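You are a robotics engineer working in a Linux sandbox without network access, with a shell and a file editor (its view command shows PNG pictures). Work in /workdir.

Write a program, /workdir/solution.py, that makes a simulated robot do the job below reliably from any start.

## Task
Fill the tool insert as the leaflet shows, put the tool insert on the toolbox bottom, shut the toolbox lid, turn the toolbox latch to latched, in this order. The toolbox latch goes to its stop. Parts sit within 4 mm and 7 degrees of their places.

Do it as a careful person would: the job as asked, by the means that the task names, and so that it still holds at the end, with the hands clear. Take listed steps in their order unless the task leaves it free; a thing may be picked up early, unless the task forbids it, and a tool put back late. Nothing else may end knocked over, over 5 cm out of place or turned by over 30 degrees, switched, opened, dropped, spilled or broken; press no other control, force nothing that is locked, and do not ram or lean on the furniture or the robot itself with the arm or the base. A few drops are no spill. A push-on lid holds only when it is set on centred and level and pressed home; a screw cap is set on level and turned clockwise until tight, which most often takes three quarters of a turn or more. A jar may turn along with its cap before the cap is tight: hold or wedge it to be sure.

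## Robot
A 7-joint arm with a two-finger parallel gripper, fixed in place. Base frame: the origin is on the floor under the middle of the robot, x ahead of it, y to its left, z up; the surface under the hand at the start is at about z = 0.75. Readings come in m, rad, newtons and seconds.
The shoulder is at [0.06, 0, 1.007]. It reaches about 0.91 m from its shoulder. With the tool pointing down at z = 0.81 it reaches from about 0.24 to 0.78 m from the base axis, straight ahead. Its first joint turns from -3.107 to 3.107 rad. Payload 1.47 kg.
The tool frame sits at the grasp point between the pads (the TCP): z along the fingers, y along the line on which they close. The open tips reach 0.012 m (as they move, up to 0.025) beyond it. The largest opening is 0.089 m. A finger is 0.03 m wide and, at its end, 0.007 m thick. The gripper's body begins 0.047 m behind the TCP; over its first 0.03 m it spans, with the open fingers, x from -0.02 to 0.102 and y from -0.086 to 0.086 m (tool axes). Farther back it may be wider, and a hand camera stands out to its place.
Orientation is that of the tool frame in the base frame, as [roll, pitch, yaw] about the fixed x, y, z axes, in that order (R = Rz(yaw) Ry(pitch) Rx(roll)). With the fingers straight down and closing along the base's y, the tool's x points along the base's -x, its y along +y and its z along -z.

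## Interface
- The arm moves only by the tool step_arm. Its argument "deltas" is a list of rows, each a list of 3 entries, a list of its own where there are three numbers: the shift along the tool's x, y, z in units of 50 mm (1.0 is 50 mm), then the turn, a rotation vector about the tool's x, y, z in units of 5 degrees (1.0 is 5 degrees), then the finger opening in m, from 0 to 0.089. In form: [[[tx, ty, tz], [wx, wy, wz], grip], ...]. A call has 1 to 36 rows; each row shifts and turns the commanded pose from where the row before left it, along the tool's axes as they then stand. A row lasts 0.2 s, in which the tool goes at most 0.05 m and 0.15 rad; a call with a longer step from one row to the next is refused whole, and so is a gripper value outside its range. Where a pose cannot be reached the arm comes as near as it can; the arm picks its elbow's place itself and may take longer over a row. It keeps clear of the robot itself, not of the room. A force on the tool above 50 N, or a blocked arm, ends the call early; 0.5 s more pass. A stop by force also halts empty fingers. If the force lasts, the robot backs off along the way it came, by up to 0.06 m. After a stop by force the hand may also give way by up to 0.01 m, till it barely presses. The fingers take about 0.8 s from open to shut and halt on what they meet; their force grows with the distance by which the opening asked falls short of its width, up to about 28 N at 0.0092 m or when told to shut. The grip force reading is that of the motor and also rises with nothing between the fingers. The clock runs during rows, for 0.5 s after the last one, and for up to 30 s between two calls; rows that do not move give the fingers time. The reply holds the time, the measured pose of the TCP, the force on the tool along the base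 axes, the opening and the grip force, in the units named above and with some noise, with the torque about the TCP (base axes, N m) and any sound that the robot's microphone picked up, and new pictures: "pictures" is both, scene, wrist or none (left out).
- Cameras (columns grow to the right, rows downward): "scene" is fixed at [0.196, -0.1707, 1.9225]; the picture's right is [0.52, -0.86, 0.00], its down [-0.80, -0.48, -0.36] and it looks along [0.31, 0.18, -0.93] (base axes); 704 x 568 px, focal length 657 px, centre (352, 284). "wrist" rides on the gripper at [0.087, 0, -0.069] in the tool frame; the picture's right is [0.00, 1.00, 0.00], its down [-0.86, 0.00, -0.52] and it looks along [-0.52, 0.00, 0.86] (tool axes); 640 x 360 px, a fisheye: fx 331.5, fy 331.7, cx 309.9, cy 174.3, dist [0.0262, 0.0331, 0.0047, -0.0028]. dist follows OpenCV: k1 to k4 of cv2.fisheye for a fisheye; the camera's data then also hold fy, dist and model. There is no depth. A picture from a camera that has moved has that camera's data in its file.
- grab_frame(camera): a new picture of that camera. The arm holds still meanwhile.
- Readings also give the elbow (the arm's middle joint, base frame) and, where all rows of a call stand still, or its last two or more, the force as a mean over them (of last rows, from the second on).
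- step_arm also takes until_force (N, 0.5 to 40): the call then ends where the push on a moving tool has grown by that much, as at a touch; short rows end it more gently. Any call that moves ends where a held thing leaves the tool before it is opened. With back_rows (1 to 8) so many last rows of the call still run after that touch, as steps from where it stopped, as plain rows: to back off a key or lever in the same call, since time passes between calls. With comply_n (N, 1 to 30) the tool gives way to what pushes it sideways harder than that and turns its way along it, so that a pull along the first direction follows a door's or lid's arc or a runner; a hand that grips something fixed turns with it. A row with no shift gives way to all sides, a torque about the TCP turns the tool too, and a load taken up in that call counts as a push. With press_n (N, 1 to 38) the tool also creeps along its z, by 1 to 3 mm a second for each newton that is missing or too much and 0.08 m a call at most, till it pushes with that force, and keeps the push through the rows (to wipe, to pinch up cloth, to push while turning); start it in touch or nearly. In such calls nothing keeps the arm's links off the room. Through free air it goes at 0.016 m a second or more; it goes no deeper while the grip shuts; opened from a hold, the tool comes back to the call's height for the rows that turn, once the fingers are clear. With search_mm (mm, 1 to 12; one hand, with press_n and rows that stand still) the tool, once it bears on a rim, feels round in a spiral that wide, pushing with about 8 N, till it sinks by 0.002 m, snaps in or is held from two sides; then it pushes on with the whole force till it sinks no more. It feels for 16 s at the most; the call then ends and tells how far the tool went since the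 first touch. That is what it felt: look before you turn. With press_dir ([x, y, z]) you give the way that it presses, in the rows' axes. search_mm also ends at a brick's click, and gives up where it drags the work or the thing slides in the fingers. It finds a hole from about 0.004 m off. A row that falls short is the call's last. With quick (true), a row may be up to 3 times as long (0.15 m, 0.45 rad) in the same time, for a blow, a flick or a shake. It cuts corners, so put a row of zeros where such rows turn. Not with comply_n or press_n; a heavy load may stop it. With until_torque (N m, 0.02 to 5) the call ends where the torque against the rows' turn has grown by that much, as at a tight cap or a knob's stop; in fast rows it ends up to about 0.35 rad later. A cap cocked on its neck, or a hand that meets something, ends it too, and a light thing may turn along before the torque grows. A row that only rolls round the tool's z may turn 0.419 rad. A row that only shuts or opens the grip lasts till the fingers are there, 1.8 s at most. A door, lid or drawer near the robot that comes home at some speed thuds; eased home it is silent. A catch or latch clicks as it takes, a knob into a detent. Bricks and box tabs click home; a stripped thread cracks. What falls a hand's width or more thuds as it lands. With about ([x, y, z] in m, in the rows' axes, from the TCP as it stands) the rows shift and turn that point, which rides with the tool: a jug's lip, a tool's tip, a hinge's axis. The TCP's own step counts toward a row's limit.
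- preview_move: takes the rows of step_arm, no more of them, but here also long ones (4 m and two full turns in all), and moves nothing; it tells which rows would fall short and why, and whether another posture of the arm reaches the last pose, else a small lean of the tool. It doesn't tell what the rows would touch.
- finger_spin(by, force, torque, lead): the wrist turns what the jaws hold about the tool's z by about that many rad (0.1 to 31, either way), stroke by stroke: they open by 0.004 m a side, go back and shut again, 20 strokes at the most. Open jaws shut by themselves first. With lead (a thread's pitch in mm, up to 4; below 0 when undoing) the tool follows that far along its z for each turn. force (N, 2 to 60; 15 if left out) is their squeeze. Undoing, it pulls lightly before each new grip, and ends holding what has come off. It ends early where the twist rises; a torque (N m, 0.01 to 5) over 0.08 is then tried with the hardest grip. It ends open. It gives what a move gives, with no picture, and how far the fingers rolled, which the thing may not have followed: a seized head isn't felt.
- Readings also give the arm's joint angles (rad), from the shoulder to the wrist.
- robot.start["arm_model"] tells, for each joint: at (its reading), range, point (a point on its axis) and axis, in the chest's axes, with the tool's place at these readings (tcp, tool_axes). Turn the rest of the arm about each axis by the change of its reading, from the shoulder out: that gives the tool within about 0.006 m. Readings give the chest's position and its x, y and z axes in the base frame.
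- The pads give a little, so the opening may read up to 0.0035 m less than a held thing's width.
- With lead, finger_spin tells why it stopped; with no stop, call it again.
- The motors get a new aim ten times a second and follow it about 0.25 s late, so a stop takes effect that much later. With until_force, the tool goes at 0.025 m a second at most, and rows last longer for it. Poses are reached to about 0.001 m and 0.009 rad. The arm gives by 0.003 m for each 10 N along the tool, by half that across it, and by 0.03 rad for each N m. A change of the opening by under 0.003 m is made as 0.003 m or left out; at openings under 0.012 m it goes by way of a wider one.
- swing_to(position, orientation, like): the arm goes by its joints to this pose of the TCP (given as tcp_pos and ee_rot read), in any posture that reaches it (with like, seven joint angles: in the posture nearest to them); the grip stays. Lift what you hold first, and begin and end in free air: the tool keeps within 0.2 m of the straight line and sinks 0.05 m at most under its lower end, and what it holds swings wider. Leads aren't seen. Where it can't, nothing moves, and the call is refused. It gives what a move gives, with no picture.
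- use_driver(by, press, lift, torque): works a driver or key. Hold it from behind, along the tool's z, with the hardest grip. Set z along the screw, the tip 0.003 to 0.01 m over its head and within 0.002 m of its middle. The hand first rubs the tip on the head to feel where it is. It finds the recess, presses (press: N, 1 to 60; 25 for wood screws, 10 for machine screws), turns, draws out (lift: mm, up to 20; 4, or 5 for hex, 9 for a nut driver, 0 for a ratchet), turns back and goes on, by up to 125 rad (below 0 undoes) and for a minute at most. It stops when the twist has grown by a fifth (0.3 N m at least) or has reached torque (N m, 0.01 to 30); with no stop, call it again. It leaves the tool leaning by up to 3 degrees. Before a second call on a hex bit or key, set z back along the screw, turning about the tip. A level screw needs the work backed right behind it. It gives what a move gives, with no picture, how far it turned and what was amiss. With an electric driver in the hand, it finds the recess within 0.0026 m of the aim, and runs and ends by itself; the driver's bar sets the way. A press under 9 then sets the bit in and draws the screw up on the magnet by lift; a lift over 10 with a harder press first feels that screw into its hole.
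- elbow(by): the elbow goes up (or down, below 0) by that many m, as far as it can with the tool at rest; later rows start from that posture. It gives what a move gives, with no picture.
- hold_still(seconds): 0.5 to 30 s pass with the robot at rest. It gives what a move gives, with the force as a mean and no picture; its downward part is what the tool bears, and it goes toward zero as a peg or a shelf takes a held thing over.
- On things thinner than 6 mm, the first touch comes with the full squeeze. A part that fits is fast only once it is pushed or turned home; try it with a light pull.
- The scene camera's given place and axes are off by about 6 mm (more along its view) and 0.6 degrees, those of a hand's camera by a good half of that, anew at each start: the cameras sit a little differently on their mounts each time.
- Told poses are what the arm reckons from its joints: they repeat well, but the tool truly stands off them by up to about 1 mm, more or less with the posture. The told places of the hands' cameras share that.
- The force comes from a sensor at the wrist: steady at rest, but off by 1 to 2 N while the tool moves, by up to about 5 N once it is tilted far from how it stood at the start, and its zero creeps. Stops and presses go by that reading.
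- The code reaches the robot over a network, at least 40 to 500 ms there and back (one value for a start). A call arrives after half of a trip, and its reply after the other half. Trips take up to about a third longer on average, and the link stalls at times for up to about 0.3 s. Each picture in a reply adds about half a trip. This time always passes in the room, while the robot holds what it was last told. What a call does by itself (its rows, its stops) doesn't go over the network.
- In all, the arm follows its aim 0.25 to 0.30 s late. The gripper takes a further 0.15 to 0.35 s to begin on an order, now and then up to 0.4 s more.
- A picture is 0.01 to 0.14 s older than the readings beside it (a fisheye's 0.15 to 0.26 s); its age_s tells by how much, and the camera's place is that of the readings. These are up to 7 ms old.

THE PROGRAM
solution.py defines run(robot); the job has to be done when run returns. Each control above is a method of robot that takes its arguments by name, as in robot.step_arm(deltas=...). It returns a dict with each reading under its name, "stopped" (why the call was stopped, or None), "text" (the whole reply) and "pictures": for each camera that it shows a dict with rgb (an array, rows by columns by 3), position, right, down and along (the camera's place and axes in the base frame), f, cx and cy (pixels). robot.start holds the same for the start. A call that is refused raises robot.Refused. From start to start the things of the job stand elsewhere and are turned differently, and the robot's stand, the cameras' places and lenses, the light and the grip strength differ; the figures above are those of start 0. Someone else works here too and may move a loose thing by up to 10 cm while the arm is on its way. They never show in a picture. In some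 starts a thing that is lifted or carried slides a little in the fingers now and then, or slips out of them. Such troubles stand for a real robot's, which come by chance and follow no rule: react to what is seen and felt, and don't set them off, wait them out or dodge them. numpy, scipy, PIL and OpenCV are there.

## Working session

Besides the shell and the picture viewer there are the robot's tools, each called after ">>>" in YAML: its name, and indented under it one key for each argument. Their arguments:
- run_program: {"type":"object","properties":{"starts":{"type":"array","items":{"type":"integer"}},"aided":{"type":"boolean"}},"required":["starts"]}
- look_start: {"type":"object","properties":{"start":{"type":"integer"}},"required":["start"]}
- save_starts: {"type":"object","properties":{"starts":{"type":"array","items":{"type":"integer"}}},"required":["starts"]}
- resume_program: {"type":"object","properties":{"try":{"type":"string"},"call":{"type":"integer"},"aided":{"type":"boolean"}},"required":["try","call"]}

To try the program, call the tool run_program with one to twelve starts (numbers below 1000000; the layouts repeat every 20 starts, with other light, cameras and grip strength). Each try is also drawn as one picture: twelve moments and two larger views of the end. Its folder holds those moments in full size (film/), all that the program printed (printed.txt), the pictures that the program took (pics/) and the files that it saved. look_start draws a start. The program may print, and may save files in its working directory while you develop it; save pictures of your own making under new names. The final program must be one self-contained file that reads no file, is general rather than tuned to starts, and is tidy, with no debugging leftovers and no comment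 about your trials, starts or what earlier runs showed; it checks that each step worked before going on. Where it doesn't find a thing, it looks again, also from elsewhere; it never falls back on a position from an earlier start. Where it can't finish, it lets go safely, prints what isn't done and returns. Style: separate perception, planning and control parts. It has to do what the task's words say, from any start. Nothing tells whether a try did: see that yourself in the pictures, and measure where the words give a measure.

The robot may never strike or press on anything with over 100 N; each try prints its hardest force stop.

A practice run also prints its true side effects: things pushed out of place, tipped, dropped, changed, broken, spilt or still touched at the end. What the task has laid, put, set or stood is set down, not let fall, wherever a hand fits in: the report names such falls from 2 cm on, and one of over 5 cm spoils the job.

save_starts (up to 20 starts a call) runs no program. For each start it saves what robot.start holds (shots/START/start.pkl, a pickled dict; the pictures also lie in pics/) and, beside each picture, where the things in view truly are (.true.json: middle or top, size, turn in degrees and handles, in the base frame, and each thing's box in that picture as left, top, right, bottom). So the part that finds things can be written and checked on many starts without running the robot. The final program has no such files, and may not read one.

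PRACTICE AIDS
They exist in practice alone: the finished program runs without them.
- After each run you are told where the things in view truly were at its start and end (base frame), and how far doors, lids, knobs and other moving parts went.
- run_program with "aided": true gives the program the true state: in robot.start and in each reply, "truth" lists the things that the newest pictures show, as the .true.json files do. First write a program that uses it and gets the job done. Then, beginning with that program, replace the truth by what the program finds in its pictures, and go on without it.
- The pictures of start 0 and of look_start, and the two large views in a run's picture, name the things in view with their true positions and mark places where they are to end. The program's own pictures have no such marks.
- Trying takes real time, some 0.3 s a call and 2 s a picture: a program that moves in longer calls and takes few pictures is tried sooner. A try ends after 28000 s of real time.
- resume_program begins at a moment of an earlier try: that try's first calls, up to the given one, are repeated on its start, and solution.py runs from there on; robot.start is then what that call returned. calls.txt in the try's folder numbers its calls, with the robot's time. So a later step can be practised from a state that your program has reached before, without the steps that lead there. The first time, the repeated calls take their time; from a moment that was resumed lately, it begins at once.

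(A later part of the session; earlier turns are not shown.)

```bash
cd /workdir && cat src/a_models.py src/b_perception.py
```

```text
"""Fill a tool insert, put it into the toolbox, shut the lid and latch it.

Lengths are in millimetres and angles in radians; poses are 4 x 4 matrices.
The file has five parts: models, perception, planning, control and the job.
"""
import itertools
from dataclasses import dataclass, field

import cv2
import numpy as np
from numpy.linalg import inv, norm
from scipy.spatial.distance import cdist
from scipy.spatial.transform import Rotation

# ======================================================================================
# Geometry and models of the things
# ======================================================================================

DEG = np.pi / 180
TABLE = 750.0
UP = np.array([0.0, 0.0, 1.0])


def frame(rotation=None, origin=(0, 0, 0)):
    pose = np.eye(4)
    if rotation is not None:
        pose[:3, :3] = rotation
    pose[:3, 3] = origin
    return pose


def shift(x=0.0, y=0.0, z=0.0):
    return frame(origin=(x, y, z))


def turn(x=0.0, y=0.0, z=0.0):
    """The rotation with this rotation vector."""
    return frame(cv2.Rodrigues(np.array([x, y, z], float))[0])


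def turn_vector(pose):
    return cv2.Rodrigues(pose[:3, :3].copy())[0].ravel()


def wrap(angle):
    return (angle + np.pi) % (2 * np.pi) - np.pi


def apply(pose, points):
    return np.asarray(points, float) @ pose[:3, :3].T + pose[:3, 3]


def unit(vectors):
    vectors = np.asarray(vectors, float)
    return vectors / (norm(vectors, axis=-1, keepdims=True) + 1e-12)


def heading_of(pose):
    return np.arctan2(pose[1, 0], pose[0, 0])


def rise_of(pose):
    """Angle of the pose's x axis over the horizontal."""
    return np.arcsin(np.clip(pose[2, 0], -1, 1))


def axis_pose(origin, heading, rise=0.0):
    """Pose with its x axis along this heading and rise, and a level y axis."""
    return shift(*origin) @ turn(z=heading) @ turn(y=-rise)


def hand_pose(heading=0.0, pitch=0.0, roll=0.0):
    """Fingers down with the camera toward the heading; pitch swings the fingers that way."""
    return turn(z=heading) @ turn(x=roll) @ turn(y=-pitch) @ np.diag([1.0, -1.0, -1.0, 1.0])


def box(x, y, z):
    """An axis-aligned box as its lower and upper corner."""
    return np.sort(np.array([x, y, z], float), axis=1).T


def corners(boxes):
    return np.array([c for b in boxes for c in itertools.product(*b.T)])


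COLOURS = {name: np.array(rgb) for name, rgb in {
    "metal": (0, 0, 0), "table": (0.58, 0.51, 0.41), "white": (0.8, 0.8, 0.8),
    "red disc": (.7, .15, .15), "yellow disc": (.75, .6, .12), "green disc": (.12, .5, .22),
    "purple disc": (.4, .2, .6), "pink disc": (.78, .4, .58),
}.items()}


@dataclass(frozen=True, eq=False)
class Part:
    """A turned part. Its x axis runs from handle to tip, or from drive end to hex end."""
    name: str
    colour: str
    profile: tuple          # (x, radius) along the axis, about the part's middle
    seat: np.ndarray        # its place in the insert's frame
    grip_at: float          # where on the axis the fingers take it
    width: float            # how wide it is there
    lying: tuple            # height of its middle and rise of its axis when it lies on a table
    is_socket: bool = False

    @property
    def half_length(self):
        return self.profile[-1][0]

    def radius(self, x):
        return np.interp(x, *zip(*self.profile))


def screwdriver(name, colour, profile, seat, grip_at, width, lying):
    x, y, heading = seat
    return Part(name, colour, profile, axis_pose((x, y, 15.0), heading), grip_at, width, lying)


def socket(colour, diameter, peg):
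    r = diameter / 2
    return Part(colour + " socket", colour, ((-12.5, r), (12.5, r)), axis_pose((*peg, 13.2), 0.0, np.pi / 2),
                7.5, diameter, (r, 0.0), True)


# The parts in the order of the leaflet. The insert's frame lies in the middle of its plate's
# top, with x toward the pegs.
PARTS = (
    screwdriver("big cross-head screwdriver", "navy", ((-79.5, 13), (0, 12), (1, 3), (79.5, 3)),
                (-30.9, -33.3, 0.0), -34.0, 28.0, (10.0, -3 * DEG)),
    screwdriver("slim flat screwdriver", "black", ((-67.5, 6), (-5, 6), (-4, 1.5), (67.5, 1.5)),
                (-42.75, 19.0, 0.0), -35.0, 12.0, (5.2, 0.0)),
    screwdriver("slim cross-head screwdriver", "orange", ((-68, 6), (-5, 6), (-4, 1.5), (68, 1.5)),
                (-19.4, 40.5, np.pi), -35.0, 12.0, (5.0, -3 * DEG)),
    screwdriver("mains tester", "blue", ((-68.5, 7.5), (10, 7.5), (11, 2), (68.5, 2)),
                (-19.75, -2.8, np.pi), -25.0, 15.0, (6.0, -2 * DEG)),
    socket("green", 15.0, (69.3, -33.0)),
    socket("yellow", 13.0, (69.3, 0.0)),
    socket("red", 12.0, (69.3, 33.0)),
    socket("pink", 18.0, (99.3, -33.0)),
    socket("purple", 17.0, (99.3, 0.0)),
    socket("white", 16.0, (99.3, 33.0)),
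)

PLATE = box((-114, 114), (-50.5, 50.5), (-3.5, 0))
HANDLE = box((47.3, 59.3), (-16, 16), (42, 60.5))
INSERT_BOXES = (
    HANDLE,
    box((50.5, 55.5), (-16, 16), (0, 42)),
    box((50.5, 55.5), (-50.5, 50.5), (0, 20)),
    box((-115.5, -112.3), (-50.5, 50.5), (0, 18)),
    box((-93, -88), (-50, -16.6), (0, 20)), box((13.5, 18.5), (-39, -27.5), (0, 20)),
    box((-103, -98), (10, 28), (0, 20)), box((-7.5, -2.5), (14.3, 23.8), (0, 20)),
    box((26.8, 29.5), (14.3, 23.8), (0, 16)),
    box((36.5, 41.5), (31, 50), (0, 20)), box((-58.5, -53.5), (35.3, 45.5), (0, 20)),
    box((-93, -89.3), (35.3, 45.5), (0, 16)),
    box((26, 31), (-13.3, 7.8), (0, 20)), box((-62.5, -57.5), (-9, 3.4), (0, 20)),
    box((-94, -90), (-9, 3.4), (0, 16)),
)

# The toolbox's frame lies on the table under the middle of its free bottom, with x toward the hinge.
BOX_FLOOR = 4.0
BOX_BODY = box((-61.8, 80), (-138.4, 138.4), (0, 95))
HINGE = (85.5, 0.0, 95.0)
LATCH_PIVOT = (-65.0, 0.0, 78.0)
LID_OPEN = 120 * DEG
LID_BODY = box((-147.3, -5.5), (-137.3, 137.3), (0, 45))
OPEN_TRAY = box((52, 120), (-130, 130), (100, 134))


def lid_pose(angle):
    """The lid's frame, on the hinge, in the toolbox's frame."""
    return shift(*HINGE) @ turn(y=angle)


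CAMERA_AT = np.array([87.0, 0.0, -69.0])
CAMERA_LOOKS = unit([-0.52, 0.0, 0.86])


def finger_tip(gap):
    """How far the finger tips reach beyond the TCP at this opening."""
    return 25.0 - max(gap / 2 - 6.0, 0.0) ** 2 / 114.0


def finger_boxes(gap):
    tip, inner = finger_tip(gap), gap / 2
    steps = ((7.0, tip), (12.5, tip - 10), (32.0, tip - 37), (52.0, tip - 53))
    return [box((-15.5, 15.5), (side * inner, side * (inner + thick)), (-80, end))
            for thick, end in steps for side in (1, -1)]


def hand_boxes(gap):
    return finger_boxes(gap) + [box((-37, 37), (-51, 51), (-150, -47)),
                                box((30, 106), (-22, 22), (-150, -63)),
                                box((-56, -33), (-20, 20), (-150, -82))]


# ======================================================================================
# Perception: a coarse search by colour, then a fit of the thing's outline to the edges
# ======================================================================================

class Camera:
    """What is learnt about the wrist camera: how it sits on its mount, and its colour cast."""

    def __init__(self):
        self.mount = np.eye(4)
        self.gains = np.ones(3, np.float32)

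    def balance(self, pictures):
        """Set the colour gains so that the table, which fills most of the pictures, looks like wood."""
        pixels = np.vstack([p["rgb"][::4, ::4].reshape(-1, 3) for p in pictures]) + 1.0
        pixels = pixels[pixels.sum(axis=1) > np.median(pixels.sum(axis=1)) * 0.8]
        gains = COLOURS["table"] / np.median(pixels / pixels[:, 1:2], axis=0)
        self.gains = (gains / gains[1]).astype(np.float32)


class View:
    """A picture of the wrist camera, with the hand's pose and opening at that time."""

    def __init__(self, picture, camera, hand, gap):
        self.camera, self.hand, self.gap = camera, hand, gap
        axes = Rotation.from_matrix(np.transpose([picture["right"], picture["down"], picture["along"]]))
        self.told = frame(axes.as_matrix(), 1000 * np.array(picture["position"]))
        self.focal = np.array([picture["f"], picture.get("fy", picture["f"])])
        self.centre = np.array([picture["cx"], picture["cy"]])
        self.distortion = np.r_[1.0, picture["dist"]]
        image = cv2.GaussianBlur(picture["rgb"].astype(np.float32), (0, 0), 0.7) * camera.gains
        self.image = image * float(COLOURS["table"][1] / np.percentile(image[::4, ::4, 1], 65))
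        self.size = np.array(image.shape[1::-1])

    @property
    def pose(self):
        return self.told @ self.camera.mount

    @property
    def eye(self):
        return self.pose[:3, 3]

    def project(self, points):
        local = apply(inv(self.pose), points)
        off_axis = norm(local[..., :2], axis=-1, keepdims=True) + 1e-9
        angle = np.arctan2(off_axis, local[..., 2:])
        bent = angle * np.polyval(self.distortion[::-1], np.minimum(angle, 1.3) ** 2)
        return self.centre + self.focal * local[..., :2] * bent / off_axis

    def sample(self, pixels):
        pixels = pixels.astype(np.float32)
        return cv2.remap(self.image, pixels[..., 0], pixels[..., 1], cv2.INTER_LINEAR, borderMode=cv2.BORDER_REPLICATE)

    def shows(self, points, border=4):
        """Which points lie in the picture and not behind the fingers."""
        pixels = self.project(points)
        inside = ((pixels > border) & (pixels < self.size - 1 - border)).all(axis=-1)
        fingers = [b + np.array([[-1.0, -0.6, 0], [1.0, 0.6, 1.0]]) for b in finger_boxes(self.gap)]
        return inside & ~behind_boxes(points, self.eye, self.hand, fingers)


def behind_boxes(points, eye, pose, boxes):
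    """Which points are hidden from the eye by these boxes of a thing."""
    points, eye = apply(inv(pose), points), apply(inv(pose), eye)
    rays = unit(eye - points) + 1e-9
    hidden = np.zeros(points.shape[:-1], bool)
    for low, high in boxes:
        a, b = (low - points) / rays, (high - points) / rays
        hidden |= np.maximum(a, b).min(axis=-1) > np.maximum(np.minimum(a, b).max(axis=-1), 0.8)
    return hidden


def behind_part(points, eye, pose, part, grow=0.6):
    """Which points are hidden from the eye by this part, grown by so much."""
    points, eye = apply(inv(pose), points), apply(inv(pose), eye)
    walk = points[:, None] + unit(eye - points)[:, None] * np.arange(1.0, 90.0, 1.5)[:, None]
    within = np.abs(walk[..., 0]) < part.half_length + grow
    return (within & (norm(walk[..., 1:], axis=-1) < part.radius(walk[..., 0]) + grow)).any(axis=1)


# An outline is an array of samples; each holds a point, the edge's direction there, a direction
# that leads off the thing, and the colour inside the edge (zero for bare metal).

def edge_samples(points, tangents, outward, colour):
    return np.stack(np.broadcast_arrays(points, tangents, outward, COLOURS[colour]), axis=1).astype(float)


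def line_edge(start, end, outward, colour, spacing=4.0):
    way = np.subtract(end, start)
    return edge_samples(np.linspace(start, end, int(norm(way) / spacing) + 2), unit(way), outward, colour)


def moved_outline(pose, outline):
    return np.stack([apply(pose, outline[:, 0]), outline[:, 1] @ pose[:3, :3].T,
                     outline[:, 2] @ pose[:3, :3].T, outline[:, 3]], axis=1)


def facing(outline, normal, eye):
    """Whether a face with this normal through each sample is turned toward the eye."""
    return np.sum((eye - outline[:, 0]) * normal, axis=1) > 0


def find_edges(view, outline, reach):
    """Search across each sample for the step from its colour to the background.

    Returns the normals in the picture, the distances to the steps in pixels, and which were found.
    """
    points, tangents, outward, colours = outline.transpose(1, 0, 2)
    pixels = view.project(points)
    along = unit(view.project(points + 0.1 * tangents) - pixels)
    normals = along[:, ::-1] * (1, -1)
    normals *= np.sign(np.sum(normals * (view.project(points + 0.1 * outward) - pixels), axis=1))[:, None]
    steps = np.arange(-reach - 1, reach + 1.01, 0.5)
    lines = pixels[:, None] + steps[:, None] * normals[:, None]
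    profiles = np.mean([view.sample(lines + side * along[:, None]) for side in (-1, 0, 1)], axis=0)
    background = view.sample((pixels + (0.5 * reach + 2) * normals)[:, None])[:, 0]
    shade = unit(background)
    hue = colours - shade * np.sum(colours * shade, axis=1, keepdims=True)
    contrast = unit(0.75 * hue + 0.25 * (colours - background))
    drops = profiles[:, :-2] - profiles[:, 2:]
    strength = np.where(colours.any(axis=1)[:, None], np.einsum("nsc,nc->ns", drops, contrast),
                        0.6 * norm(drops, axis=2))
    strength /= profiles.mean(axis=(1, 2))[:, None] + 0.05
    before, here, after = strength[:, :-2], strength[:, 1:-1], strength[:, 2:]
    peaks = np.where((here > before) & (here >= after), here, 0) * np.exp(-(steps[2:-2] / reach) ** 2)
    best = np.arange(len(peaks)), peaks.argmax(axis=1)
    bend = np.minimum(before[best] - 2 * here[best] + after[best], -1e-9)
    offsets = steps[2:-2][best[1]] + 0.25 * np.clip((before[best] - after[best]) / bend, -2, 2)
    return normals, offsets, peaks[best] > 0.035


@dataclass
class Fit:
    pose: np.ndarray
    support: list           # for each view, the share of the visible outline that lies on edges
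    samples: int

    def holds(self, least=0.55):
        return self.samples >= 16 and min(self.support) >= least


def visible_outline(model, pose, view, hidden):
    outline = moved_outline(pose, model.outline(apply(inv(pose), view.eye)))
    seen = view.shows(outline[:, 0])
    if hidden is not None and seen.any():
        seen[seen] = ~hidden(outline[seen, 0], view.eye)
    return outline[seen]


def twist_rows(gradients, points, pose):
    """How the distances in the picture change with a small shift and turn of this frame."""
    gradients = gradients @ pose[:3, :3]
    return np.c_[gradients, np.cross(apply(inv(pose), points), gradients)]


def fit_outline(model, guess, views, leeway, reach=8.0, hidden=None, mount_leeway=(0,) * 6):
    """Move the model from its guess until its outline lies on the edges of the views.

    `leeway` tells how far it may be expected to shift along and turn about its own axes.
    With `mount_leeway`, the camera's mount is corrected along with it.
    """
    camera, pose = views[0].camera, guess
    stiffness = 1 / np.maximum(np.r_[leeway, mount_leeway], 1e-6) ** 2
    moved = np.zeros(12)
    support, count = [0.0], 0
    for reach in np.r_[np.geomspace(reach, 2.0, 6), 2.0, 2.0]:
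        rows, misses, support, count = [np.zeros((0, 12))], [np.zeros(0)], [], 0
        for view in views:
            outline = visible_outline(model, pose, view, hidden)
            if len(outline) < 6:
                support.append(0.0)
                continue
            normals, offsets, found = find_edges(view, outline, reach)
            points = outline[found, 0]
            slopes = view.project(points + 0.1 * np.eye(3)[:, None]) - view.project(points)
            gradients = np.einsum("anp,np->na", slopes, normals[found]) / 0.1
            rows.append(np.c_[twist_rows(gradients, points, pose), -twist_rows(gradients, points, view.pose)])
            misses.append(offsets[found])
            support.append(np.mean(found & (np.abs(offsets) < 1.2)))
            count += len(outline)
        rows, misses = np.vstack(rows), np.concatenate(misses)
        step = np.zeros(12)
        for spread in np.geomspace(reach, max(0.4, reach / 5), 6):
            weights = 0.5 / (1 + ((misses - rows @ step) / spread) ** 2)
            step = np.linalg.solve(rows.T * weights @ rows + np.diag(stiffness),
                                   rows.T @ (weights * misses) - stiffness * moved)
        moved += step
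        pose = pose @ shift(*step[:3]) @ turn(*step[3:6])
        camera.mount = camera.mount @ shift(*step[6:9]) @ turn(*step[9:])
    return Fit(pose, support, count)


class InsertModel:
    LEEWAY = (20, 20, 0.3, 0, 0, 0.3)

    def __init__(self):
        angles = np.arange(0, 360, 12) * DEG
        ring = np.c_[np.cos(angles), np.sin(angles), 0 * angles]
        self.discs = np.vstack([edge_samples((*part.seat[:2, 3], 0.7) + 12.5 * ring, np.cross(UP, ring), ring,
                                             part.colour + " disc")
                                for part in PARTS if part.is_socket and part.colour != "white"])
        self.rim = rectangle_edges((-108, 114), (-50.5, 50.5), 0.0, "white", sides="+x-y+y", inset=2)

    def outline(self, eye):
        outline = np.vstack([self.discs, self.rim[~facing(self.rim, self.rim[:, 2], eye)]])
        return outline[~behind_boxes(outline[:, 0], eye, np.eye(4), INSERT_BOXES)]


def rectangle_edges(x, y, z, colour, sides="-x+x-y+y", inset=0.0, spacing=4.0):
    ends = {"-x": ((x[0], y[0] + inset, z), (x[0], y[1] - inset, z), (-1, 0, 0)),
            "+x": ((x[1], y[0] + inset, z), (x[1], y[1] - inset, z), (1, 0, 0)),
            "-y": ((x[0] + inset, y[0], z), (x[1] - inset, y[0], z), (0, -1, 0)),
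            "+y": ((x[0] + inset, y[1], z), (x[1] - inset, y[1], z), (0, 1, 0))}
    return np.vstack([line_edge(*line, colour, spacing) for side, line in ends.items() if side in sides])
```

```bash
cd /workdir && cat src/c_planning.py src/d_control.py
```

```text
# ======================================================================================
# Planning
# ======================================================================================

class Kinematics:
    """The arm's joints, from the model that the robot gives of itself."""
    LEVER = 150.0           # mm that count as much as one radian of the tool's turn
    STRAIGHT_ELBOW = 0.47

    def __init__(self, start):
        model = start["arm_model"]
        chest = frame(np.transpose(start["chest axes"]), 1000 * np.array(start["chest position"]))
        tool_axes = Rotation.from_matrix(np.transpose(model["tool_axes"])).as_matrix()
        self.given_at = np.array(model["at"])
        self.points = apply(chest, 1000 * np.array(model["point"]))
        self.axes = unit(np.array(model["axis"]) @ chest[:3, :3].T)
        self.tool = chest @ frame(tool_axes, 1000 * np.array(model["tcp"]))
        self.low, self.high = np.array(model["range"]).T
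        self.low[3] = self.STRAIGHT_ELBOW
        self.shoulder = self.points[0]

    def forward(self, joints):
        """The tool's pose, and a point and the direction of each joint's axis."""
        rotation, offset = np.eye(3), np.zeros(3)
        points, axes = [], []
        for point, axis, angle in zip(self.points, self.axes, joints - self.given_at):
            points.append(rotation @ point + offset)
            axes.append(rotation @ axis)
            rotation = rotation @ cv2.Rodrigues(axis * angle)[0]
            offset = points[-1] - rotation @ point
        return frame(rotation, offset) @ self.tool, np.array(points), np.array(axes)

    def _miss(self, joints, goal):
        tool, points, axes = self.forward(joints)
        miss = np.r_[goal[:3, 3] - tool[:3, 3], self.LEVER * turn_vector(goal[:3, :3] @ tool[:3, :3].T)]
        return miss, np.c_[np.cross(axes, tool[:3, 3] - points), self.LEVER * axes].T

    def bearing(self, point):
        return np.arctan2(point[1] - self.shoulder[1], point[0] - self.shoulder[0])

    def margin(self, joints):
        return min(np.min(joints - self.low), np.min(self.high - joints))

    def nearest(self, goal, joints, swivel):
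        """Joints near the given ones that come closest to the goal, and by how much they miss it."""
        joints = np.array(joints, float)
        for _ in range(40):
            miss, jacobian = self._miss(joints, goal)
            liked = np.clip(joints, self.low + 0.2, self.high - 0.2)
            weights = np.where(liked == joints, 0.0, 400.0)
            liked[2], weights[2] = swivel, 0.3
            step = np.linalg.solve(jacobian.T @ jacobian + np.diag(weights + 0.05),
                                   jacobian.T @ miss + weights * (liked - joints))
            joints += step * min(1.0, 0.35 / (np.abs(step).max() + 1e-9))
            if np.abs(step).max() < 1e-3:
                break
        return joints, norm(self._miss(joints, goal)[0])

    def solve(self, goal, swivel=0.0):
        """An elbow-up posture for the goal, clear of the joints' limits, or None."""
        bearing = self.bearing(goal[:3, 3])
        spin = wrap(bearing - np.arctan2(goal[0, 1], -goal[1, 1]))
        found = []
        for last in (spin, spin - np.copysign(2 * np.pi, spin)):
            if abs(last) < np.pi + 0.3:
                joints, miss = self.nearest(goal, (bearing, 0.5, swivel, 1.8, 0.0, 1.3, last), swivel)
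                if miss < 0.5 and self.margin(joints) > 0.13 and abs(joints[2] - swivel) < 0.9:
                    found.append(joints)
        return min(found, key=lambda joints: abs(joints[2] - swivel), default=None)

    def follow(self, joints, poses):
        """The postures that straight moves through these poses lead to, or None."""
        path = []
        for pose in poses:
            for _ in range(30):
                miss, jacobian = self._miss(joints, pose)
                if norm(miss) < 0.3:
                    break
                step = jacobian.T @ np.linalg.solve(jacobian @ jacobian.T + 25 * np.eye(6), miss)
                joints = joints + step * min(1.0, 0.1 / np.abs(step).max())
            if norm(miss) > 0.3 or self.margin(joints) < 0.05:
                return None
            path.append(joints)
        return path


def spheres_at(points, radius):
    return np.c_[points, np.broadcast_to(radius, len(points))]


def box_surface(bounds, spacing, top_only=False):
    ticks = [np.linspace(a, b, int(np.ceil((b - a) / spacing)) + 1) for a, b in bounds.T]
    points = np.stack(np.meshgrid(*ticks), -1).reshape(-1, 3)
    if top_only:
        return points[points[:, 2] == bounds[1, 2]]
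    return points[((points == bounds[0]) | (points == bounds[1])).any(axis=1)]


def part_spheres(part, pose):
    """Spheres that fill the part; a socket's square ends get rings of small ones."""
    if part.is_socket:
        angles = np.arange(0, 360, 30) * DEG
        r = part.width / 2 - 1
        points = [(x, r * np.cos(a), r * np.sin(a)) for x in (-11.5, 0, 11.5) for a in angles]
        return spheres_at(apply(pose, points), 1.0)
    along = np.arange(-part.half_length + 3, part.half_length, 4.0)
    return spheres_at(apply(pose, np.outer(along, (1, 0, 0))), part.radius(along))


def box_distance(points, boxes):
    """Signed distances from each box to each point."""
    boxes = np.asarray(boxes)[:, None]
    beyond = np.maximum(boxes[:, :, 0] - points, points - boxes[:, :, 1])
    return norm(np.maximum(beyond, 0), axis=-1) + np.minimum(beyond.max(axis=-1), 0)


def hand_clearance(hand, gap, obstacles):
    local = apply(inv(hand), obstacles[:, :3])
    near = norm(local - (25, 0, -70), axis=1) < 175
    if not near.any():
        return np.inf
    return (box_distance(local[near], hand_boxes(gap)) - obstacles[near, 3]).min()


def sphere_clearance(spheres, obstacles):
    distances = cdist(spheres[:, :3], obstacles[:, :3]) - spheres[:, 3:] - obstacles[:, 3]
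    return min(distances.min(initial=np.inf), (spheres[:, 2] - spheres[:, 3]).min() - TABLE)


def lowest_point(hand, gap):
    return apply(hand, corners(hand_boxes(gap)))[:, 2].min()


@dataclass
class Scene:
    """Where the things were last seen."""
    insert: np.ndarray = None
    toolbox: np.ndarray = None
    lid_angle: float = LID_OPEN
    parts: dict = field(default_factory=dict)
    clutter: np.ndarray = field(default_factory=lambda: np.zeros((0, 4)))

    def obstacles(self, without=()):
        """The things as spheres; the large ones are padded."""
        found = [self.clutter]
        found += [part_spheres(part, pose) for part, pose in self.parts.items() if part not in without]
        if self.insert is not None and "insert" not in without:
            points = np.vstack([box_surface(b, 4.0, top_only=True) for b in INSERT_BOXES])
            found.append(spheres_at(apply(self.insert, points), 0.0))
        if self.toolbox is not None and "toolbox" not in without:
            points = [box_surface(BOX_BODY, 20.0), apply(lid_pose(self.lid_angle), box_surface(LID_BODY, 20.0))]
            if self.lid_angle > 0:
                points.append(box_surface(OPEN_TRAY, 20.0))
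            found.append(spheres_at(apply(self.toolbox, np.vstack(points)), 10.0))
        return np.vstack(found)


@dataclass
class Transfer:
    """How to take a part and where to put it."""
    hand: np.ndarray        # the hand's pose at the grasp
    held: np.ndarray        # the part's pose in the hand
    seat: np.ndarray        # the part's pose in the insert, turned about its axis to suit the hand


class Planner:
    HOVER = 70.0            # height over a grasp from which the hand looks and comes down
    OPEN_TO_TAKE = 9.0
    OPEN_TO_LEAVE = 5.0

    def __init__(self, kinematics, scene):
        self.kinematics = kinematics
        self.scene = scene

    def arm_clearance(self, joints, obstacles):
        tool, points, _ = self.kinematics.forward(joints)
        flange = apply(tool, (0, 0, -170))
        bend = apply(tool, (0, 0, -247))
        centres = np.vstack([np.linspace(flange, bend, 3), np.linspace(points[5], points[3], 9)])
        return sphere_clearance(spheres_at(centres, 48.0), obstacles)

    def clearance(self, joints, gap, obstacles, load=None):
        """Least distance of the arm, the hand and what it holds from all else."""
        hand = self.kinematics.forward(joints)[0]
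        least = min(hand_clearance(hand, gap, obstacles), lowest_point(hand, gap) - TABLE,
                    self.arm_clearance(joints, obstacles))
        if load is not None:
            least = min(least, sphere_clearance(spheres_at(apply(hand, load[:, :3]), load[:, 3]), obstacles))
        return least

    def posture(self, poses, obstacles, swivels=(0.0,)):
        """Joints for the first pose from which straight moves lead through the others, or None."""
        for swivel in swivels:
            joints = self.kinematics.solve(poses[0], swivel)
            path = None if joints is None else self.kinematics.follow(joints, poses)
            if path is not None and all(self.arm_clearance(q, obstacles) > 5 for q in path):
                return joints
        return None

    def route(self, start, goal, gap, obstacles, load=None):
        """Postures to swing through from start to goal, as low as is safe."""
        def raised(joints, level):
            hand = self.kinematics.forward(joints)[0]
            if level < hand[2, 3] + 5:
                return joints
            inward = unit((self.kinematics.shoulder - hand[:3, 3]) * (1, 1, 0))
            for retreat in (0, 25, 50, 100):
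                above = shift(*(retreat * inward + (level - hand[2, 3]) * UP)) @ hand
                found, miss = self.kinematics.nearest(above, joints, joints[2])
                if miss < 1 and self.kinematics.margin(found) > 0.1:
                    return found
            return joints

        def spare_room(postures):
            """Clearance beyond what is asked: 25 mm, less close to the two ends."""
            ends = [self.kinematics.forward(q)[0] for q in (start, goal)]
            at_ends = [self.clearance(q, gap, obstacles, load) for q in (start, goal)]
            least = np.inf
            for a, b in zip(postures, postures[1:]):
                for joints in np.linspace(a, b, int(np.abs((b - a) * (8, 8, 5, 5, 3, 3, 2)).max() * 4) + 3)[1:]:
                    hand = self.kinematics.forward(joints)[0]
                    asked = min(25.0, *(room - 3 + 0.15 * norm((hand - end)[:2, 3])
                                        for room, end in zip(at_ends, ends)))
                    least = min(least, self.clearance(joints, gap, obstacles, load) - asked)
                    if least < -20:
                        return least
            return least

        options = []
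        for level in (0, 840, 870, 910, 960, 1020, 1080, 1150):
            postures = [start, raised(start, level), raised(goal, level), goal]
            postures = [start] + [b for a, b in zip(postures, postures[1:]) if a is not b]
            options.append((spare_room(postures), level, postures[1:]))
            if options[-1][0] >= 0:
                break
        return max(options, key=lambda option: option[:2])[2]

    def viewpoint(self, target, distance, directions, gap):
        """The first of these (heading, pitch) from which the camera can safely look at the target."""
        obstacles = self.scene.obstacles()
        for heading, pitch in directions:
            hand = hand_pose(heading, pitch)
            hand[:3, 3] = target - apply(hand, CAMERA_AT + distance * CAMERA_LOOKS)
            if hand_clearance(hand, gap, obstacles) > 20 and lowest_point(hand, gap) > TABLE + 35:
                joints = self.posture([hand], obstacles)
                if joints is not None:
                    return hand, joints
        return None

    @staticmethod
    def _crowding(hand, gap, obstacles):
        """Cost of coming straight down to this pose."""
        room = min(hand_clearance(shift(z=lift) @ hand, gap, obstacles) for lift in (0, 18, 45))
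        return np.inf if room < 0.3 else 0.6 * max(0.0, 4.5 - room) ** 2

    def _grasps(self, part, pose):
        """Ways to hold the part, each with its cost and the hand poses that take it so."""
        gap = part.width + self.OPEN_TO_TAKE
        if part.is_socket:
            for pitch, offset, bite in itertools.product((0, -10, 10, 20), (0, -6, 6), (7.0, 3.5)):
                hands = [shift(*apply(pose, (part.grip_at, 0, 0))) @ hand_pose(heading, pitch * DEG)
                         @ shift(x=offset, z=bite - finger_tip(part.width))
                         for heading in np.arange(0, 360, 15) * DEG]
                held = inv(hands[0]) @ axis_pose(pose[:3, 3], 0.0, np.pi / 2)
                yield (pitch / 10) ** 2 + (offset / 6) ** 2 + (7 - bite) / 2, held, hands
            return
        tilts = (0, -10, 10, -20, 20)
        for side, pitch, roll, slide in itertools.product((1, -1), tilts, tilts, (0, -8, 8)):
            hand = (shift(*apply(pose, (part.grip_at + slide, 0, 0)))
                    @ hand_pose(heading_of(pose) + (side < 0) * np.pi, pitch * DEG, roll * DEG)
                    @ shift(z=7.0 - finger_tip(part.width)))
            hand = hand @ shift(z=-max(0.0, TABLE + 1.3 - lowest_point(hand, gap)) / -hand[2, 2])
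            held = inv(hand) @ axis_pose(pose[:3, 3], heading_of(pose), rise_of(pose)) @ turn(x=side * roll * DEG)
            yield (pitch / 10) ** 2 + 2 * (roll / 10) ** 2 + (slide / 8) ** 2 + 0.5 * (side > 0), held, [hand]

    def _seats(self, part, held, obstacles):
        """The part's seats that the hand can get to, with their costs, best first."""
        found = []
        for spin in np.arange(0, 360, 15) * DEG if part.is_socket else (0.0,):
            seat = part.seat @ turn(x=spin)
            hand = self.scene.insert @ seat @ inv(held)
            cost = self._crowding(hand, part.width + self.OPEN_TO_LEAVE, obstacles)
            found.append((cost + 1 - np.cos(spin), seat, hand))
        return sorted(found, key=lambda option: option[0])

    def _first_reachable(self, options, obstacles):
        """The first (cost, ..., hand) whose hand pose the arm can come down to, or None."""
        for option in options:
            hand = option[-1]
            if np.isfinite(option[0]) and self.descent(hand, obstacles) is not None:
                return option
        return None

    def descent(self, hand, obstacles):
        """The posture at the hover over this hand pose, or None."""
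        return self.posture([shift(z=lift) @ hand for lift in (self.HOVER, self.HOVER / 2, 0)], obstacles)

    def seat_for(self, part, held):
        obstacles = self.scene.obstacles(without=[part])
        found = self._first_reachable(self._seats(part, held, obstacles), obstacles)
        return found and found[1]

    def transfer(self, part):
        """The least cramped way to take the part to its seat, or None."""
        obstacles = self.scene.obstacles(without=[part])
        best, least = None, np.inf
        for cost, held, hands in sorted(self._grasps(part, self.scene.parts[part]), key=lambda g: g[0]):
            if cost >= least:
                break
            takes = [(self._crowding(hand, part.width + self.OPEN_TO_TAKE, obstacles), hand) for hand in hands]
            takes.sort(key=lambda option: option[0])
            seats = self._seats(part, held, obstacles)
            if cost + takes[0][0] + seats[0][0] < least:
                take = self._first_reachable(takes, obstacles)
                put = take and self._first_reachable(seats, obstacles)
                if put and cost + take[0] + put[0] < least:
                    best, least = Transfer(take[1], held, put[1]), cost + take[0] + put[0]
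        return best


# ======================================================================================
# Control
# ======================================================================================

class Arm:
    """Moves the hand and keeps the latest readings."""
    MAX_ROWS = 36

    def __init__(self, robot):
        self.robot = robot
        self._read(robot.start)
        self.aim = self.pose
        self.opening = min(self.gap, 89.0)

    def _read(self, reply):
        rotation = Rotation.from_euler("xyz", reply["ee_rot"]).as_matrix()
        self.pose = frame(rotation, 1000 * np.array(reply["tcp_pos"]))
        self.joints = np.array(reply["joint angles"])
        self.gap = 1000 * reply["finger_gap"]
        self.force = np.array(reply.get("mean force", reply["wrist_force"]))
        self.text = reply["text"]
        self.stopped = reply["stopped"]
        return reply

    def _row(self, step=np.eye(4)):
        return [(step[:3, 3] / 50).tolist(), (turn_vector(step) / (5 * DEG)).tolist(), self.opening / 1000]

    def _send(self, rows, pictures="none", **options):
        return self._read(self.robot.step_arm(deltas=rows, pictures=pictures, **options))

    def move(self, *poses, step=20.0, turn_step=5 * DEG, **options):
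        """Go straight through the poses, at most `step` a row. Tells whether the hand got there."""
        points = [self.aim]
        for pose in poses:
            start = points[-1]
            way, twist = pose[:3, 3] - start[:3, 3], turn_vector(inv(start) @ pose)
            count = max(1, int(np.ceil(max(norm(way) / step, norm(twist) / turn_step))))
            points += [shift(*way * i / count) @ start @ turn(*twist * i / count) for i in range(1, count + 1)]
        for first in range(0, len(points) - 1, self.MAX_ROWS):
            part = points[first:first + self.MAX_ROWS + 1]
            self._send([self._row(inv(a) @ b) for a, b in zip(part, part[1:])], **options)
            off = inv(part[-1]) @ self.pose
            if self.stopped or norm(off[:3, 3]) > 4 or norm(turn_vector(off)) > 3 * DEG:
                self.aim = self.pose
                return False
            self.aim = part[-1]
        return True

    def swing(self, pose, joints):
        """Go by the joints to this pose in this posture. Tells whether the hand got there."""
        try:
            self._read(self.robot.swing_to(position=(pose[:3, 3] / 1000).tolist(),
                                           orientation=Rotation.from_matrix(pose[:3, :3]).as_euler("xyz").tolist(),
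                                           like=joints.tolist()))
        except self.robot.Refused:
            return False
        arrived = not self.stopped and norm((self.pose - pose)[:3, 3]) < 4
        self.aim = pose if arrived else self.pose
        return arrived

    def fingers(self, opening):
        self.opening = float(opening)
        self._send([self._row()] * 3)

    def look(self):
        """A picture of the wrist camera with the hand at rest."""
        return self._send([self._row()], pictures="wrist")["pictures"]["wrist"]
```

```bash
cd /workdir && for f in build.sh rec.py truthlib.py c1.py data.py env.py mont.py tplan.py t2.py; do echo "=== $f"; cat dev/$f; done
```

```text
=== build.sh
#!/bin/bash
# build.sh job.py : dev build with recorder
cd /workdir; cat src/a_models.py $( [ -f src/b_perception.py ] && echo src/b_perception.py ) src/c_planning.py src/d_control.py "$@" dev/rec.py > solution.py; python -c "import ast;ast.parse(open('solution.py').read())"
=== rec.py

# ---- dev recorder
import pickle, time, traceback
LOG=[]; TAG=['']; TRUTH={}
def dbg(*a):
    print(*a, file=open('p.txt','a'))
def tag(t): TAG[0]=t
class Recorder:
    def __init__(s, robot):
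        s._r=robot; s.Refused=robot.Refused; s.start=dict(robot.start)
        if 'arm_model' not in s.start: s.start['arm_model']=ARM_MODEL
        s._keep('start',{},s.start)
    def _keep(s,name,kw,r):
        r=dict(r); pics=r.get('pictures') or {}
        r['pictures']={c:{k:v for k,v in p.items() if k!='rgb'} for c,p in pics.items()}
        for t in r.get('truth',[]) or []: TRUTH[t['name']]=t
        LOG.append(dict(call=name,kw=kw,r=r,tag=TAG[0]))
        if 'tcp_pos' in r:
            known=('t:','tcp_pos','ee_rot','wrist_force','mean force','moment','finger_gap','grasp_force','joint','elbow','chest')
            extra=[l for l in r['text'].split('\n') if not l.startswith(known)] if name!='start' else []
            dbg('   #%d'%(len(LOG)-1),name[:5],len(kw.get('deltas',[])),{k:v for k,v in kw.items() if k not in('deltas','position','orientation','like','pictures')} or '','t',r['t'],np.round(np.array(r['tcp_pos'])*1000,1).tolist(),'F',r.get('mean force',r['wrist_force']),'g',round(r['finger_gap']*1000,1),r['grasp_force'],'q',np.round(r['joint angles'],2).tolist(),'PIC' if pics else '',extra or '',r['stopped'] or '')
    def __getattr__(s,name):
        f=getattr(s._r,name)
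        def g(**kw):
            try: r=f(**kw)
            except s.Refused as e:
                dbg('   refused',name,str(e)[:200]); raise
            s._keep(name,kw,r); return r
        return g
ARM_MODEL={'at': [1.20515, -0.4962, -0.57125, 1.72613, -0.26948, 1.83417, -2.52235], 'range': [[-3.05433, 3.05433], [-2.02458, 2.05949], [-3.05433, 3.05433], [-0.05236, 3.15905], [-3.05433, 3.05433], [-1.65806, 3.10669], [-3.05433, 3.05433]], 'point': [[0.06, 0.0, 0.0], [0.06, 0.0, 0.0], [0.0101, -0.1303, 0.2577], [0.0505, -0.1041, 0.2787], [0.3161, 0.0597, 0.4398], [0.3161, 0.0597, 0.4398], [0.3779, 0.1038, 0.3427]], 'axis': [[0.0, 0.0, 1.0], [-0.9339, 0.3575, 0.0], [-0.1702, -0.4445, 0.8794], [-0.6156, 0.7448, 0.2574], [0.7865, 0.5604, 0.2597], [-0.5804, 0.8144, 0.0003], [-0.0008, -0.0002, -1.0]], 'tcp': [0.3778, 0.1038, 0.1929], 'tool_axes': [[-1.0, 0.0001, 0.0008], [0.0001, 1.0, -0.0002], [-0.0008, -0.0002, -1.0]]}
_run=run
def run(robot):
    t0=time.time()
    try: _run(Recorder(robot))
    except Exception:
        dbg(traceback.format_exc()); raise
    finally:
        pickle.dump(LOG,open('log.pkl','wb')); dbg('real s',round(time.time()-t0))
=== truthlib.py
NAMES={p:(p.name.replace(' socket',' wrench socket') if p.is_socket else p.name.replace('mains tester','mains tester screwdriver')) for p in PARTS}
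def true_part(p,t):
    c=1000*np.array(t['centre'])
    if p.is_socket:
        if t['tilt']<30: return axis_pose(c,0,np.pi/2)
        return axis_pose(c,t['yaw']*DEG,0)
    return axis_pose(c,t['yaw']*DEG,-t['tilt']*DEG)
def from_truth(sc,T):
    if 'tool insert' in T:
        t=T['tool insert']; sc.insert=axis_pose((1000*t['centre'][0],1000*t['centre'][1],753.5),t['yaw']*DEG)
    if 'toolbox bottom' in T:
        t=T['toolbox bottom']; sc.toolbox=axis_pose((1000*t['top'][0],1000*t['top'][1],750),(t['yaw']+90)*DEG)
    for p,n in NAMES.items():
        if n in T: sc.parts[p]=true_part(p,T[n])
    s=[sc.parts[p][:3,3] for p in PARTS[4:] if p in sc.parts]
    if len(s) and not len(sc.clutter):
        a=-45*DEG if np.mean(s,0)[1]<-300 else 0; F=turn(z=a); s=apply(inv(F),s)
        x0=s[:,0].max()+50; y0=s[:,1].mean()
        sc.clutter=spheres_at(apply(F,[(x0+0.3*h,y0+y,750+h) for y in range(-300,100,20) for h in range(0,220,20)]),10.0)
=== c1.py
class Job:
    def __init__(self, robot):
        self.arm = Arm(robot); self.kin = Kinematics(robot.start); self.scene = Scene(); self.planner = Planner(self.kin, self.scene); self.load=None; self.without=[]
    def travel(self, hand, joints):
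        route = self.planner.route(self.arm.joints, joints, self.arm.gap, self.scene.obstacles(self.without), self.load)
        for q in route:
            pose = hand if q is joints else self.kin.forward(q)[0]
            if not self.arm.swing(pose, q): dbg('SWING FAILED')
    def view(self, target, dist, dirs, t):
        f = self.planner.viewpoint(np.array(target,float), dist, dirs, self.arm.gap)
        if f is None: dbg('no view', t); return
        self.travel(*f); tag(t); self.arm.look(); tag('')
def around(h, pitches): return [(h+d*DEG, p*DEG) for d in (0,20,-20,40,-40) for p in pitches]
def run(robot):
    j = Job(robot); a = j.arm; sc = j.scene
    from_truth(sc, TRUTH)
    for b in (30,-5,-40,-70):
        t = j.kin.shoulder*(1,1,0)+(560*np.cos(b*DEG),560*np.sin(b*DEG),750)
        j.view(t, 470, [(b*DEG, 31*DEG)], 'survey')
    from_truth(sc, TRUTH)
    h = heading_of(sc.insert)
    for d in (0,90,-90,180):
        j.view(apply(sc.insert,(60,0,0)), 190, around(h+d*DEG,(15,0,25)), 'cal')
    for part in PARTS[:4]:
        P = sc.parts[part]; h=heading_of(P)
        for d,p in ((90,(31,15,0)),(-90,(31,15,0)),(90,(0,-10)),(0,(0,-10,10)),(180,(0,-10,10))):
            j.view(P[:3,3], 170, around(h+d*DEG,p), part.name)
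    c = np.mean([sc.parts[p][:3,3] for p in PARTS[4:]],0); b=j.kin.bearing(c)
    j.view(c, 230, around(b,(31,20)), 'board')
    for d in (0,90,-90): j.view(c, 170, around(b+d*DEG,(15,0,25)), 'board')
    for p in PARTS[4:]:
        P=sc.parts[p]
        if abs(rise_of(P))<1:
            for d in (0,180,90): j.view(P[:3,3], 170, around(heading_of(P)+d*DEG,(0,-10,10)), 'lying')
    h=heading_of(sc.toolbox)
    j.view(apply(sc.toolbox,(30,0,100)), 330, around(h,(50,45,40)), 'box')
    j.view(apply(sc.toolbox,(30,0,100)), 300, around(h,(31,25)), 'box')
    j.view(apply(sc.toolbox,(60,0,130)), 280, around(h,(70,60,50)), 'box')
=== data.py
import pickle,glob,os,cv2,numpy as np
def load_log(run):
    d='/workdir/runs/'+run; L=pickle.load(open(d+'/log.pkl','rb'))
    n=sum('wrist' in e['r']['pictures'] for e in L)
    files=sorted(glob.glob(d+'/pics/*_wrist.png'),key=lambda f:int(os.path.basename(f).split('_')[0]))
    files=files[len(files)-n:]; k=0; T={}
    for i,e in enumerate(L):
        e['i']=i
        for t in e['r'].get('truth',[]) or []: T[t['name']]=t
        e['truth']=dict(T)
        if 'wrist' in e['r']['pictures']: e['file']=files[k]; k+=1
    return L
def pic(e):
    p=dict(e['r']['pictures']['wrist']); p['rgb']=cv2.imread(e['file'])[...,::-1].copy(); return p
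def gam(im,g=0.7):
    f=im.astype(np.float32); f/=np.percentile(f,99.5); return (255*np.clip(f,0,1)**g).astype(np.uint8)
def save(name,rgb): cv2.imwrite('/workdir/v/'+name+'.png',np.ascontiguousarray(rgb[...,::-1]))
def grid(ims,cols):
    h=max(i.shape[0] for i in ims);w=max(i.shape[1] for i in ims)
    ims=[cv2.copyMakeBorder(i,0,h-i.shape[0],0,w-i.shape[1],0) for i in ims]
    while len(ims)%cols: ims.append(ims[0]*0)
    return np.vstack([np.hstack(ims[i:i+cols]) for i in range(0,len(ims),cols)])
=== env.py
import sys,time
sys.path.insert(0,'/workdir/dev')
from data import *
exec(''.join(open('/workdir/src/'+f).read() for f in ('a_models.py','b_perception.py','c_planning.py')))
exec(open('/workdir/dev/truthlib.py').read())
np.set_printoptions(precision=2,suppress=True,linewidth=170)
def hand_of(e): return frame(Rotation.from_euler('xyz',e['r']['ee_rot']).as_matrix(),1000*np.array(e['r']['tcp_pos']))
def view(e,cam): 
    v=View(pic(e),cam,hand_of(e),1000*e['r']['finger_gap']); v.e=e; return v
def setup(run,verbose=True):
    L=load_log(run); E=[e for e in L if 'file' in e]; cam=Camera(); cam.balance([pic(e) for e in E if e['tag']=='survey'][:3])
    sc=Scene(); from_truth(sc,[e for e in E if e['tag']=='cal'][0]['truth'])
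    V=[view(e,cam) for e in E if e['tag']=='cal']
    f=fit_outline(InsertModel(),sc.insert,V,(20,20,0.5,0,0,0.3),14,mount_leeway=(4,4,4,.01,.01,.01))
    if verbose: print(run,cam.gains,np.array(f.support),f.samples,(f.pose-sc.insert)[:3,3],round((heading_of(f.pose)-heading_of(sc.insert))/DEG,2),'mount',cam.mount[:3,3],turn_vector(cam.mount)/DEG)
    sc.insert=f.pose
    return E,cam,sc
def show(v,g=0.7): return (255*np.clip(v.image/1.1,0,1)**g).astype(np.uint8)
def ortho(v,F,xr,yr,res):
    xs=np.arange(xr[0],xr[1],res); ys=np.arange(yr[1],yr[0],-res)
    P=apply(F,np.stack(np.broadcast_arrays(xs[None],ys[:,None],0),-1))
    return v.sample(v.project(P))
def to8(im,g=0.7): return (255*np.clip(im/1.1,0,1)**g).astype(np.uint8)
def ruled(im,xr,yr,res,step=10):
    im=im.copy()
    for x in np.arange(np.ceil(xr[0]/step),xr[1]/step):
        u=int(round((x*step-xr[0])/res)); im[::6,min(u,im.shape[1]-1)]=(255,0,0); cv2.putText(im,'%d'%round(x*step),(u+2,12),0,0.4,(0,0,0),3);cv2.putText(im,'%d'%round(x*step),(u+2,12),0,0.4,(255,255,0),1)
    for y in np.arange(np.ceil(yr[0]/step),yr[1]/step):
        u=int(round((yr[1]-y*step)/res)); im[min(u,im.shape[0]-1),::6]=(255,0,0); cv2.putText(im,'%d'%round(y*step),(2,u-2),0,0.4,(0,0,0),3);cv2.putText(im,'%d'%round(y*step),(2,u-2),0,0.4,(255,255,0),1)
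    return im
def overlay(v,model,pose,hidden=None,scale=3,pad=14,reach=2.0,full=False):
    o=visible_outline(model,pose,v,hidden); im=cv2.resize(show(v),None,fx=scale,fy=scale,interpolation=cv2.INTER_CUBIC)
    if len(o)==0: return im[:50,:50]
    n,off,ok=find_edges(v,o,reach); u=v.project(o[:,0])
    for a,f,k in zip(u,off,ok): cv2.circle(im,tuple(int(round(x)) for x in (a+0.5)*scale-0.5),1,(0,255,0) if k and abs(f)<1.2 else (255,0,0),-1)
    if full: return im
    lo=np.maximum(u.min(0)-pad,0).astype(int)*scale; hi=(u.max(0)+pad).astype(int)*scale
    return im[lo[1]:hi[1],lo[0]:hi[0]]
=== mont.py
import sys,cv2,numpy as np,glob
# mont.py out cols scale files...
out,cols,sc=sys.argv[1],int(sys.argv[2]),float(sys.argv[3])
ims=[]
for f in sys.argv[4:]:
    im=cv2.imread(f)
    im=cv2.resize(im,None,fx=sc,fy=sc,interpolation=cv2.INTER_CUBIC if sc>1 else cv2.INTER_AREA)
    cv2.putText(im,f.split('/')[-1][:-4],(4,14),0,0.5,(0,255,255),1)
    ims.append(im)
h=max(i.shape[0] for i in ims);w=max(i.shape[1] for i in ims)
ims=[cv2.copyMakeBorder(i,0,h-i.shape[0],0,w-i.shape[1],0) for i in ims]
while len(ims)%cols: ims.append(ims[0]*0)
cv2.imwrite(out,np.vstack([np.hstack(ims[i:i+cols]) for i in range(0,len(ims),cols)]))
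=== tplan.py
import sys,pickle,json,time
exec(''.join(open('/workdir/src/'+f).read() for f in ('a_models.py','c_planning.py')))
exec(open('/workdir/dev/truthlib.py').read())
for i in map(int,sys.argv[1:]):
    s=pickle.load(open(f'/workdir/shots/{i}/start.pkl','rb'))
    T={t['name']:t for f in ('scene','wrist') for t in json.load(open(f'/workdir/shots/{i}/pics/000_{f}.true.json'))['things']}
    sc=Scene(); from_truth(sc,T); K=Kinematics(s); P=Planner(K,sc); print('start',i)
    for part in PARTS:
        if part not in sc.parts: print('  missing',part.name); continue
        if abs(rise_of(sc.parts[part]))<1 and part.is_socket: print('  lying'); continue
        t=time.time(); tr=P.transfer(part)
        if tr is None: print('  NONE',part.name); continue
        ob=sc.obstacles([part]); put=sc.insert@tr.seat@inv(tr.held)
        q0=P.descent(tr.hand,ob); q1=P.descent(put,ob); t1=time.time()
        r=P.route(q0,q1,part.width,ob,part_spheres(part,tr.held))
        print('  %-12s'%part.name[:12],'tilt %2.0f %2.0f'%(np.degrees(np.arccos(-tr.hand[2,2])),np.degrees(np.arccos(-put[2,2]))),'clr %.1f %.1f'%(hand_clearance(tr.hand,part.width+9,ob),hand_clearance(put,part.width+5,ob)),tr.held[:3,3].round(1),q0[[2,3,6]].round(2),q1[[2,3,6]].round(2),[int(K.forward(q)[0][2,3]) for q in r],'%.1f %.1f s'%(t1-t,time.time()-t1))
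        sc.parts[part]=sc.insert@part.seat
=== t2.py
from env import *
S={}
def add(n,v,P,pose):
    W=apply(pose,P); W=W[v.shows(W)]
    if len(W): S.setdefault(n,[]).append(v.sample(v.project(W)[:,None])[:,0])
rng=np.random.default_rng(0)
def rnd(x,y,z,n=60): return np.c_[rng.uniform(*x,n),rng.uniform(*y,n),rng.uniform(*z,n)]
for run in ('012_start2','012_start17'):
    E,cam,sc=setup(run)
    for e in E:
        v=view(e,cam); t=e['tag']
        if t=='cal':
            for p in PARTS[4:]:
                a=rng.uniform(0,7,40); P=np.c_[p.seat[0,3]+9*np.cos(a),p.seat[1,3]+9*np.sin(a),0*a+.7]
                P=P[~behind_boxes(P,apply(inv(sc.insert),v.eye),np.eye(4),INSERT_BOXES)]
                add(p.colour+' disc',v,P,sc.insert)
            add('plate',v,rnd((-45,-15),(-45,45),(0,0)),sc.insert)
        for p in PARTS[:4]:
            if t==p.name: add(p.colour,v,rnd((-55,-25),(-3.5,3.5),(0,0)),sc.parts[p])
        if t=='mains tester': add('cap',v,rnd((-67,-64),(-3,3),(0,0)),sc.parts[PARTS[3]])
        if t=='board':
            for p in PARTS[4:]:
                add(p.colour,v,rnd((-9,-4),(-3,3),(-3,3)),sc.parts[p]); add(p.colour+' top',v,rnd((12,12),(-2,2),(-2,2)),sc.parts[p])
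            if run=='012_start2': add('board',v,rnd((625,715),(-5,115),(759,759)),np.eye(4))
        if t=='box':
            add('lid',v,rnd((-140,-90),(-120,120),(5,5)),sc.toolbox@lid_pose(LID_OPEN)); add('box',v,rnd((-50,40),(-120,120),(95,95)),sc.toolbox)
        if t=='survey':
            add('table',v,rnd((330,420),(-400,100),(750,750)),np.eye(4))
            if run=='012_start2': add('paper',v,rnd((780,800),(-250,100),(770,770)),np.eye(4))
for n,c in S.items():
    c=np.vstack(c); l=np.log(c+0.04); f=np.c_[l[:,0]-l[:,1],l[:,2]-l[:,1],l.mean(1)]
    print('%-12s'%n,np.median(c,0),'feat',np.median(f,0),'10%',np.percentile(f,10,0),'90%',np.percentile(f,90,0))
```

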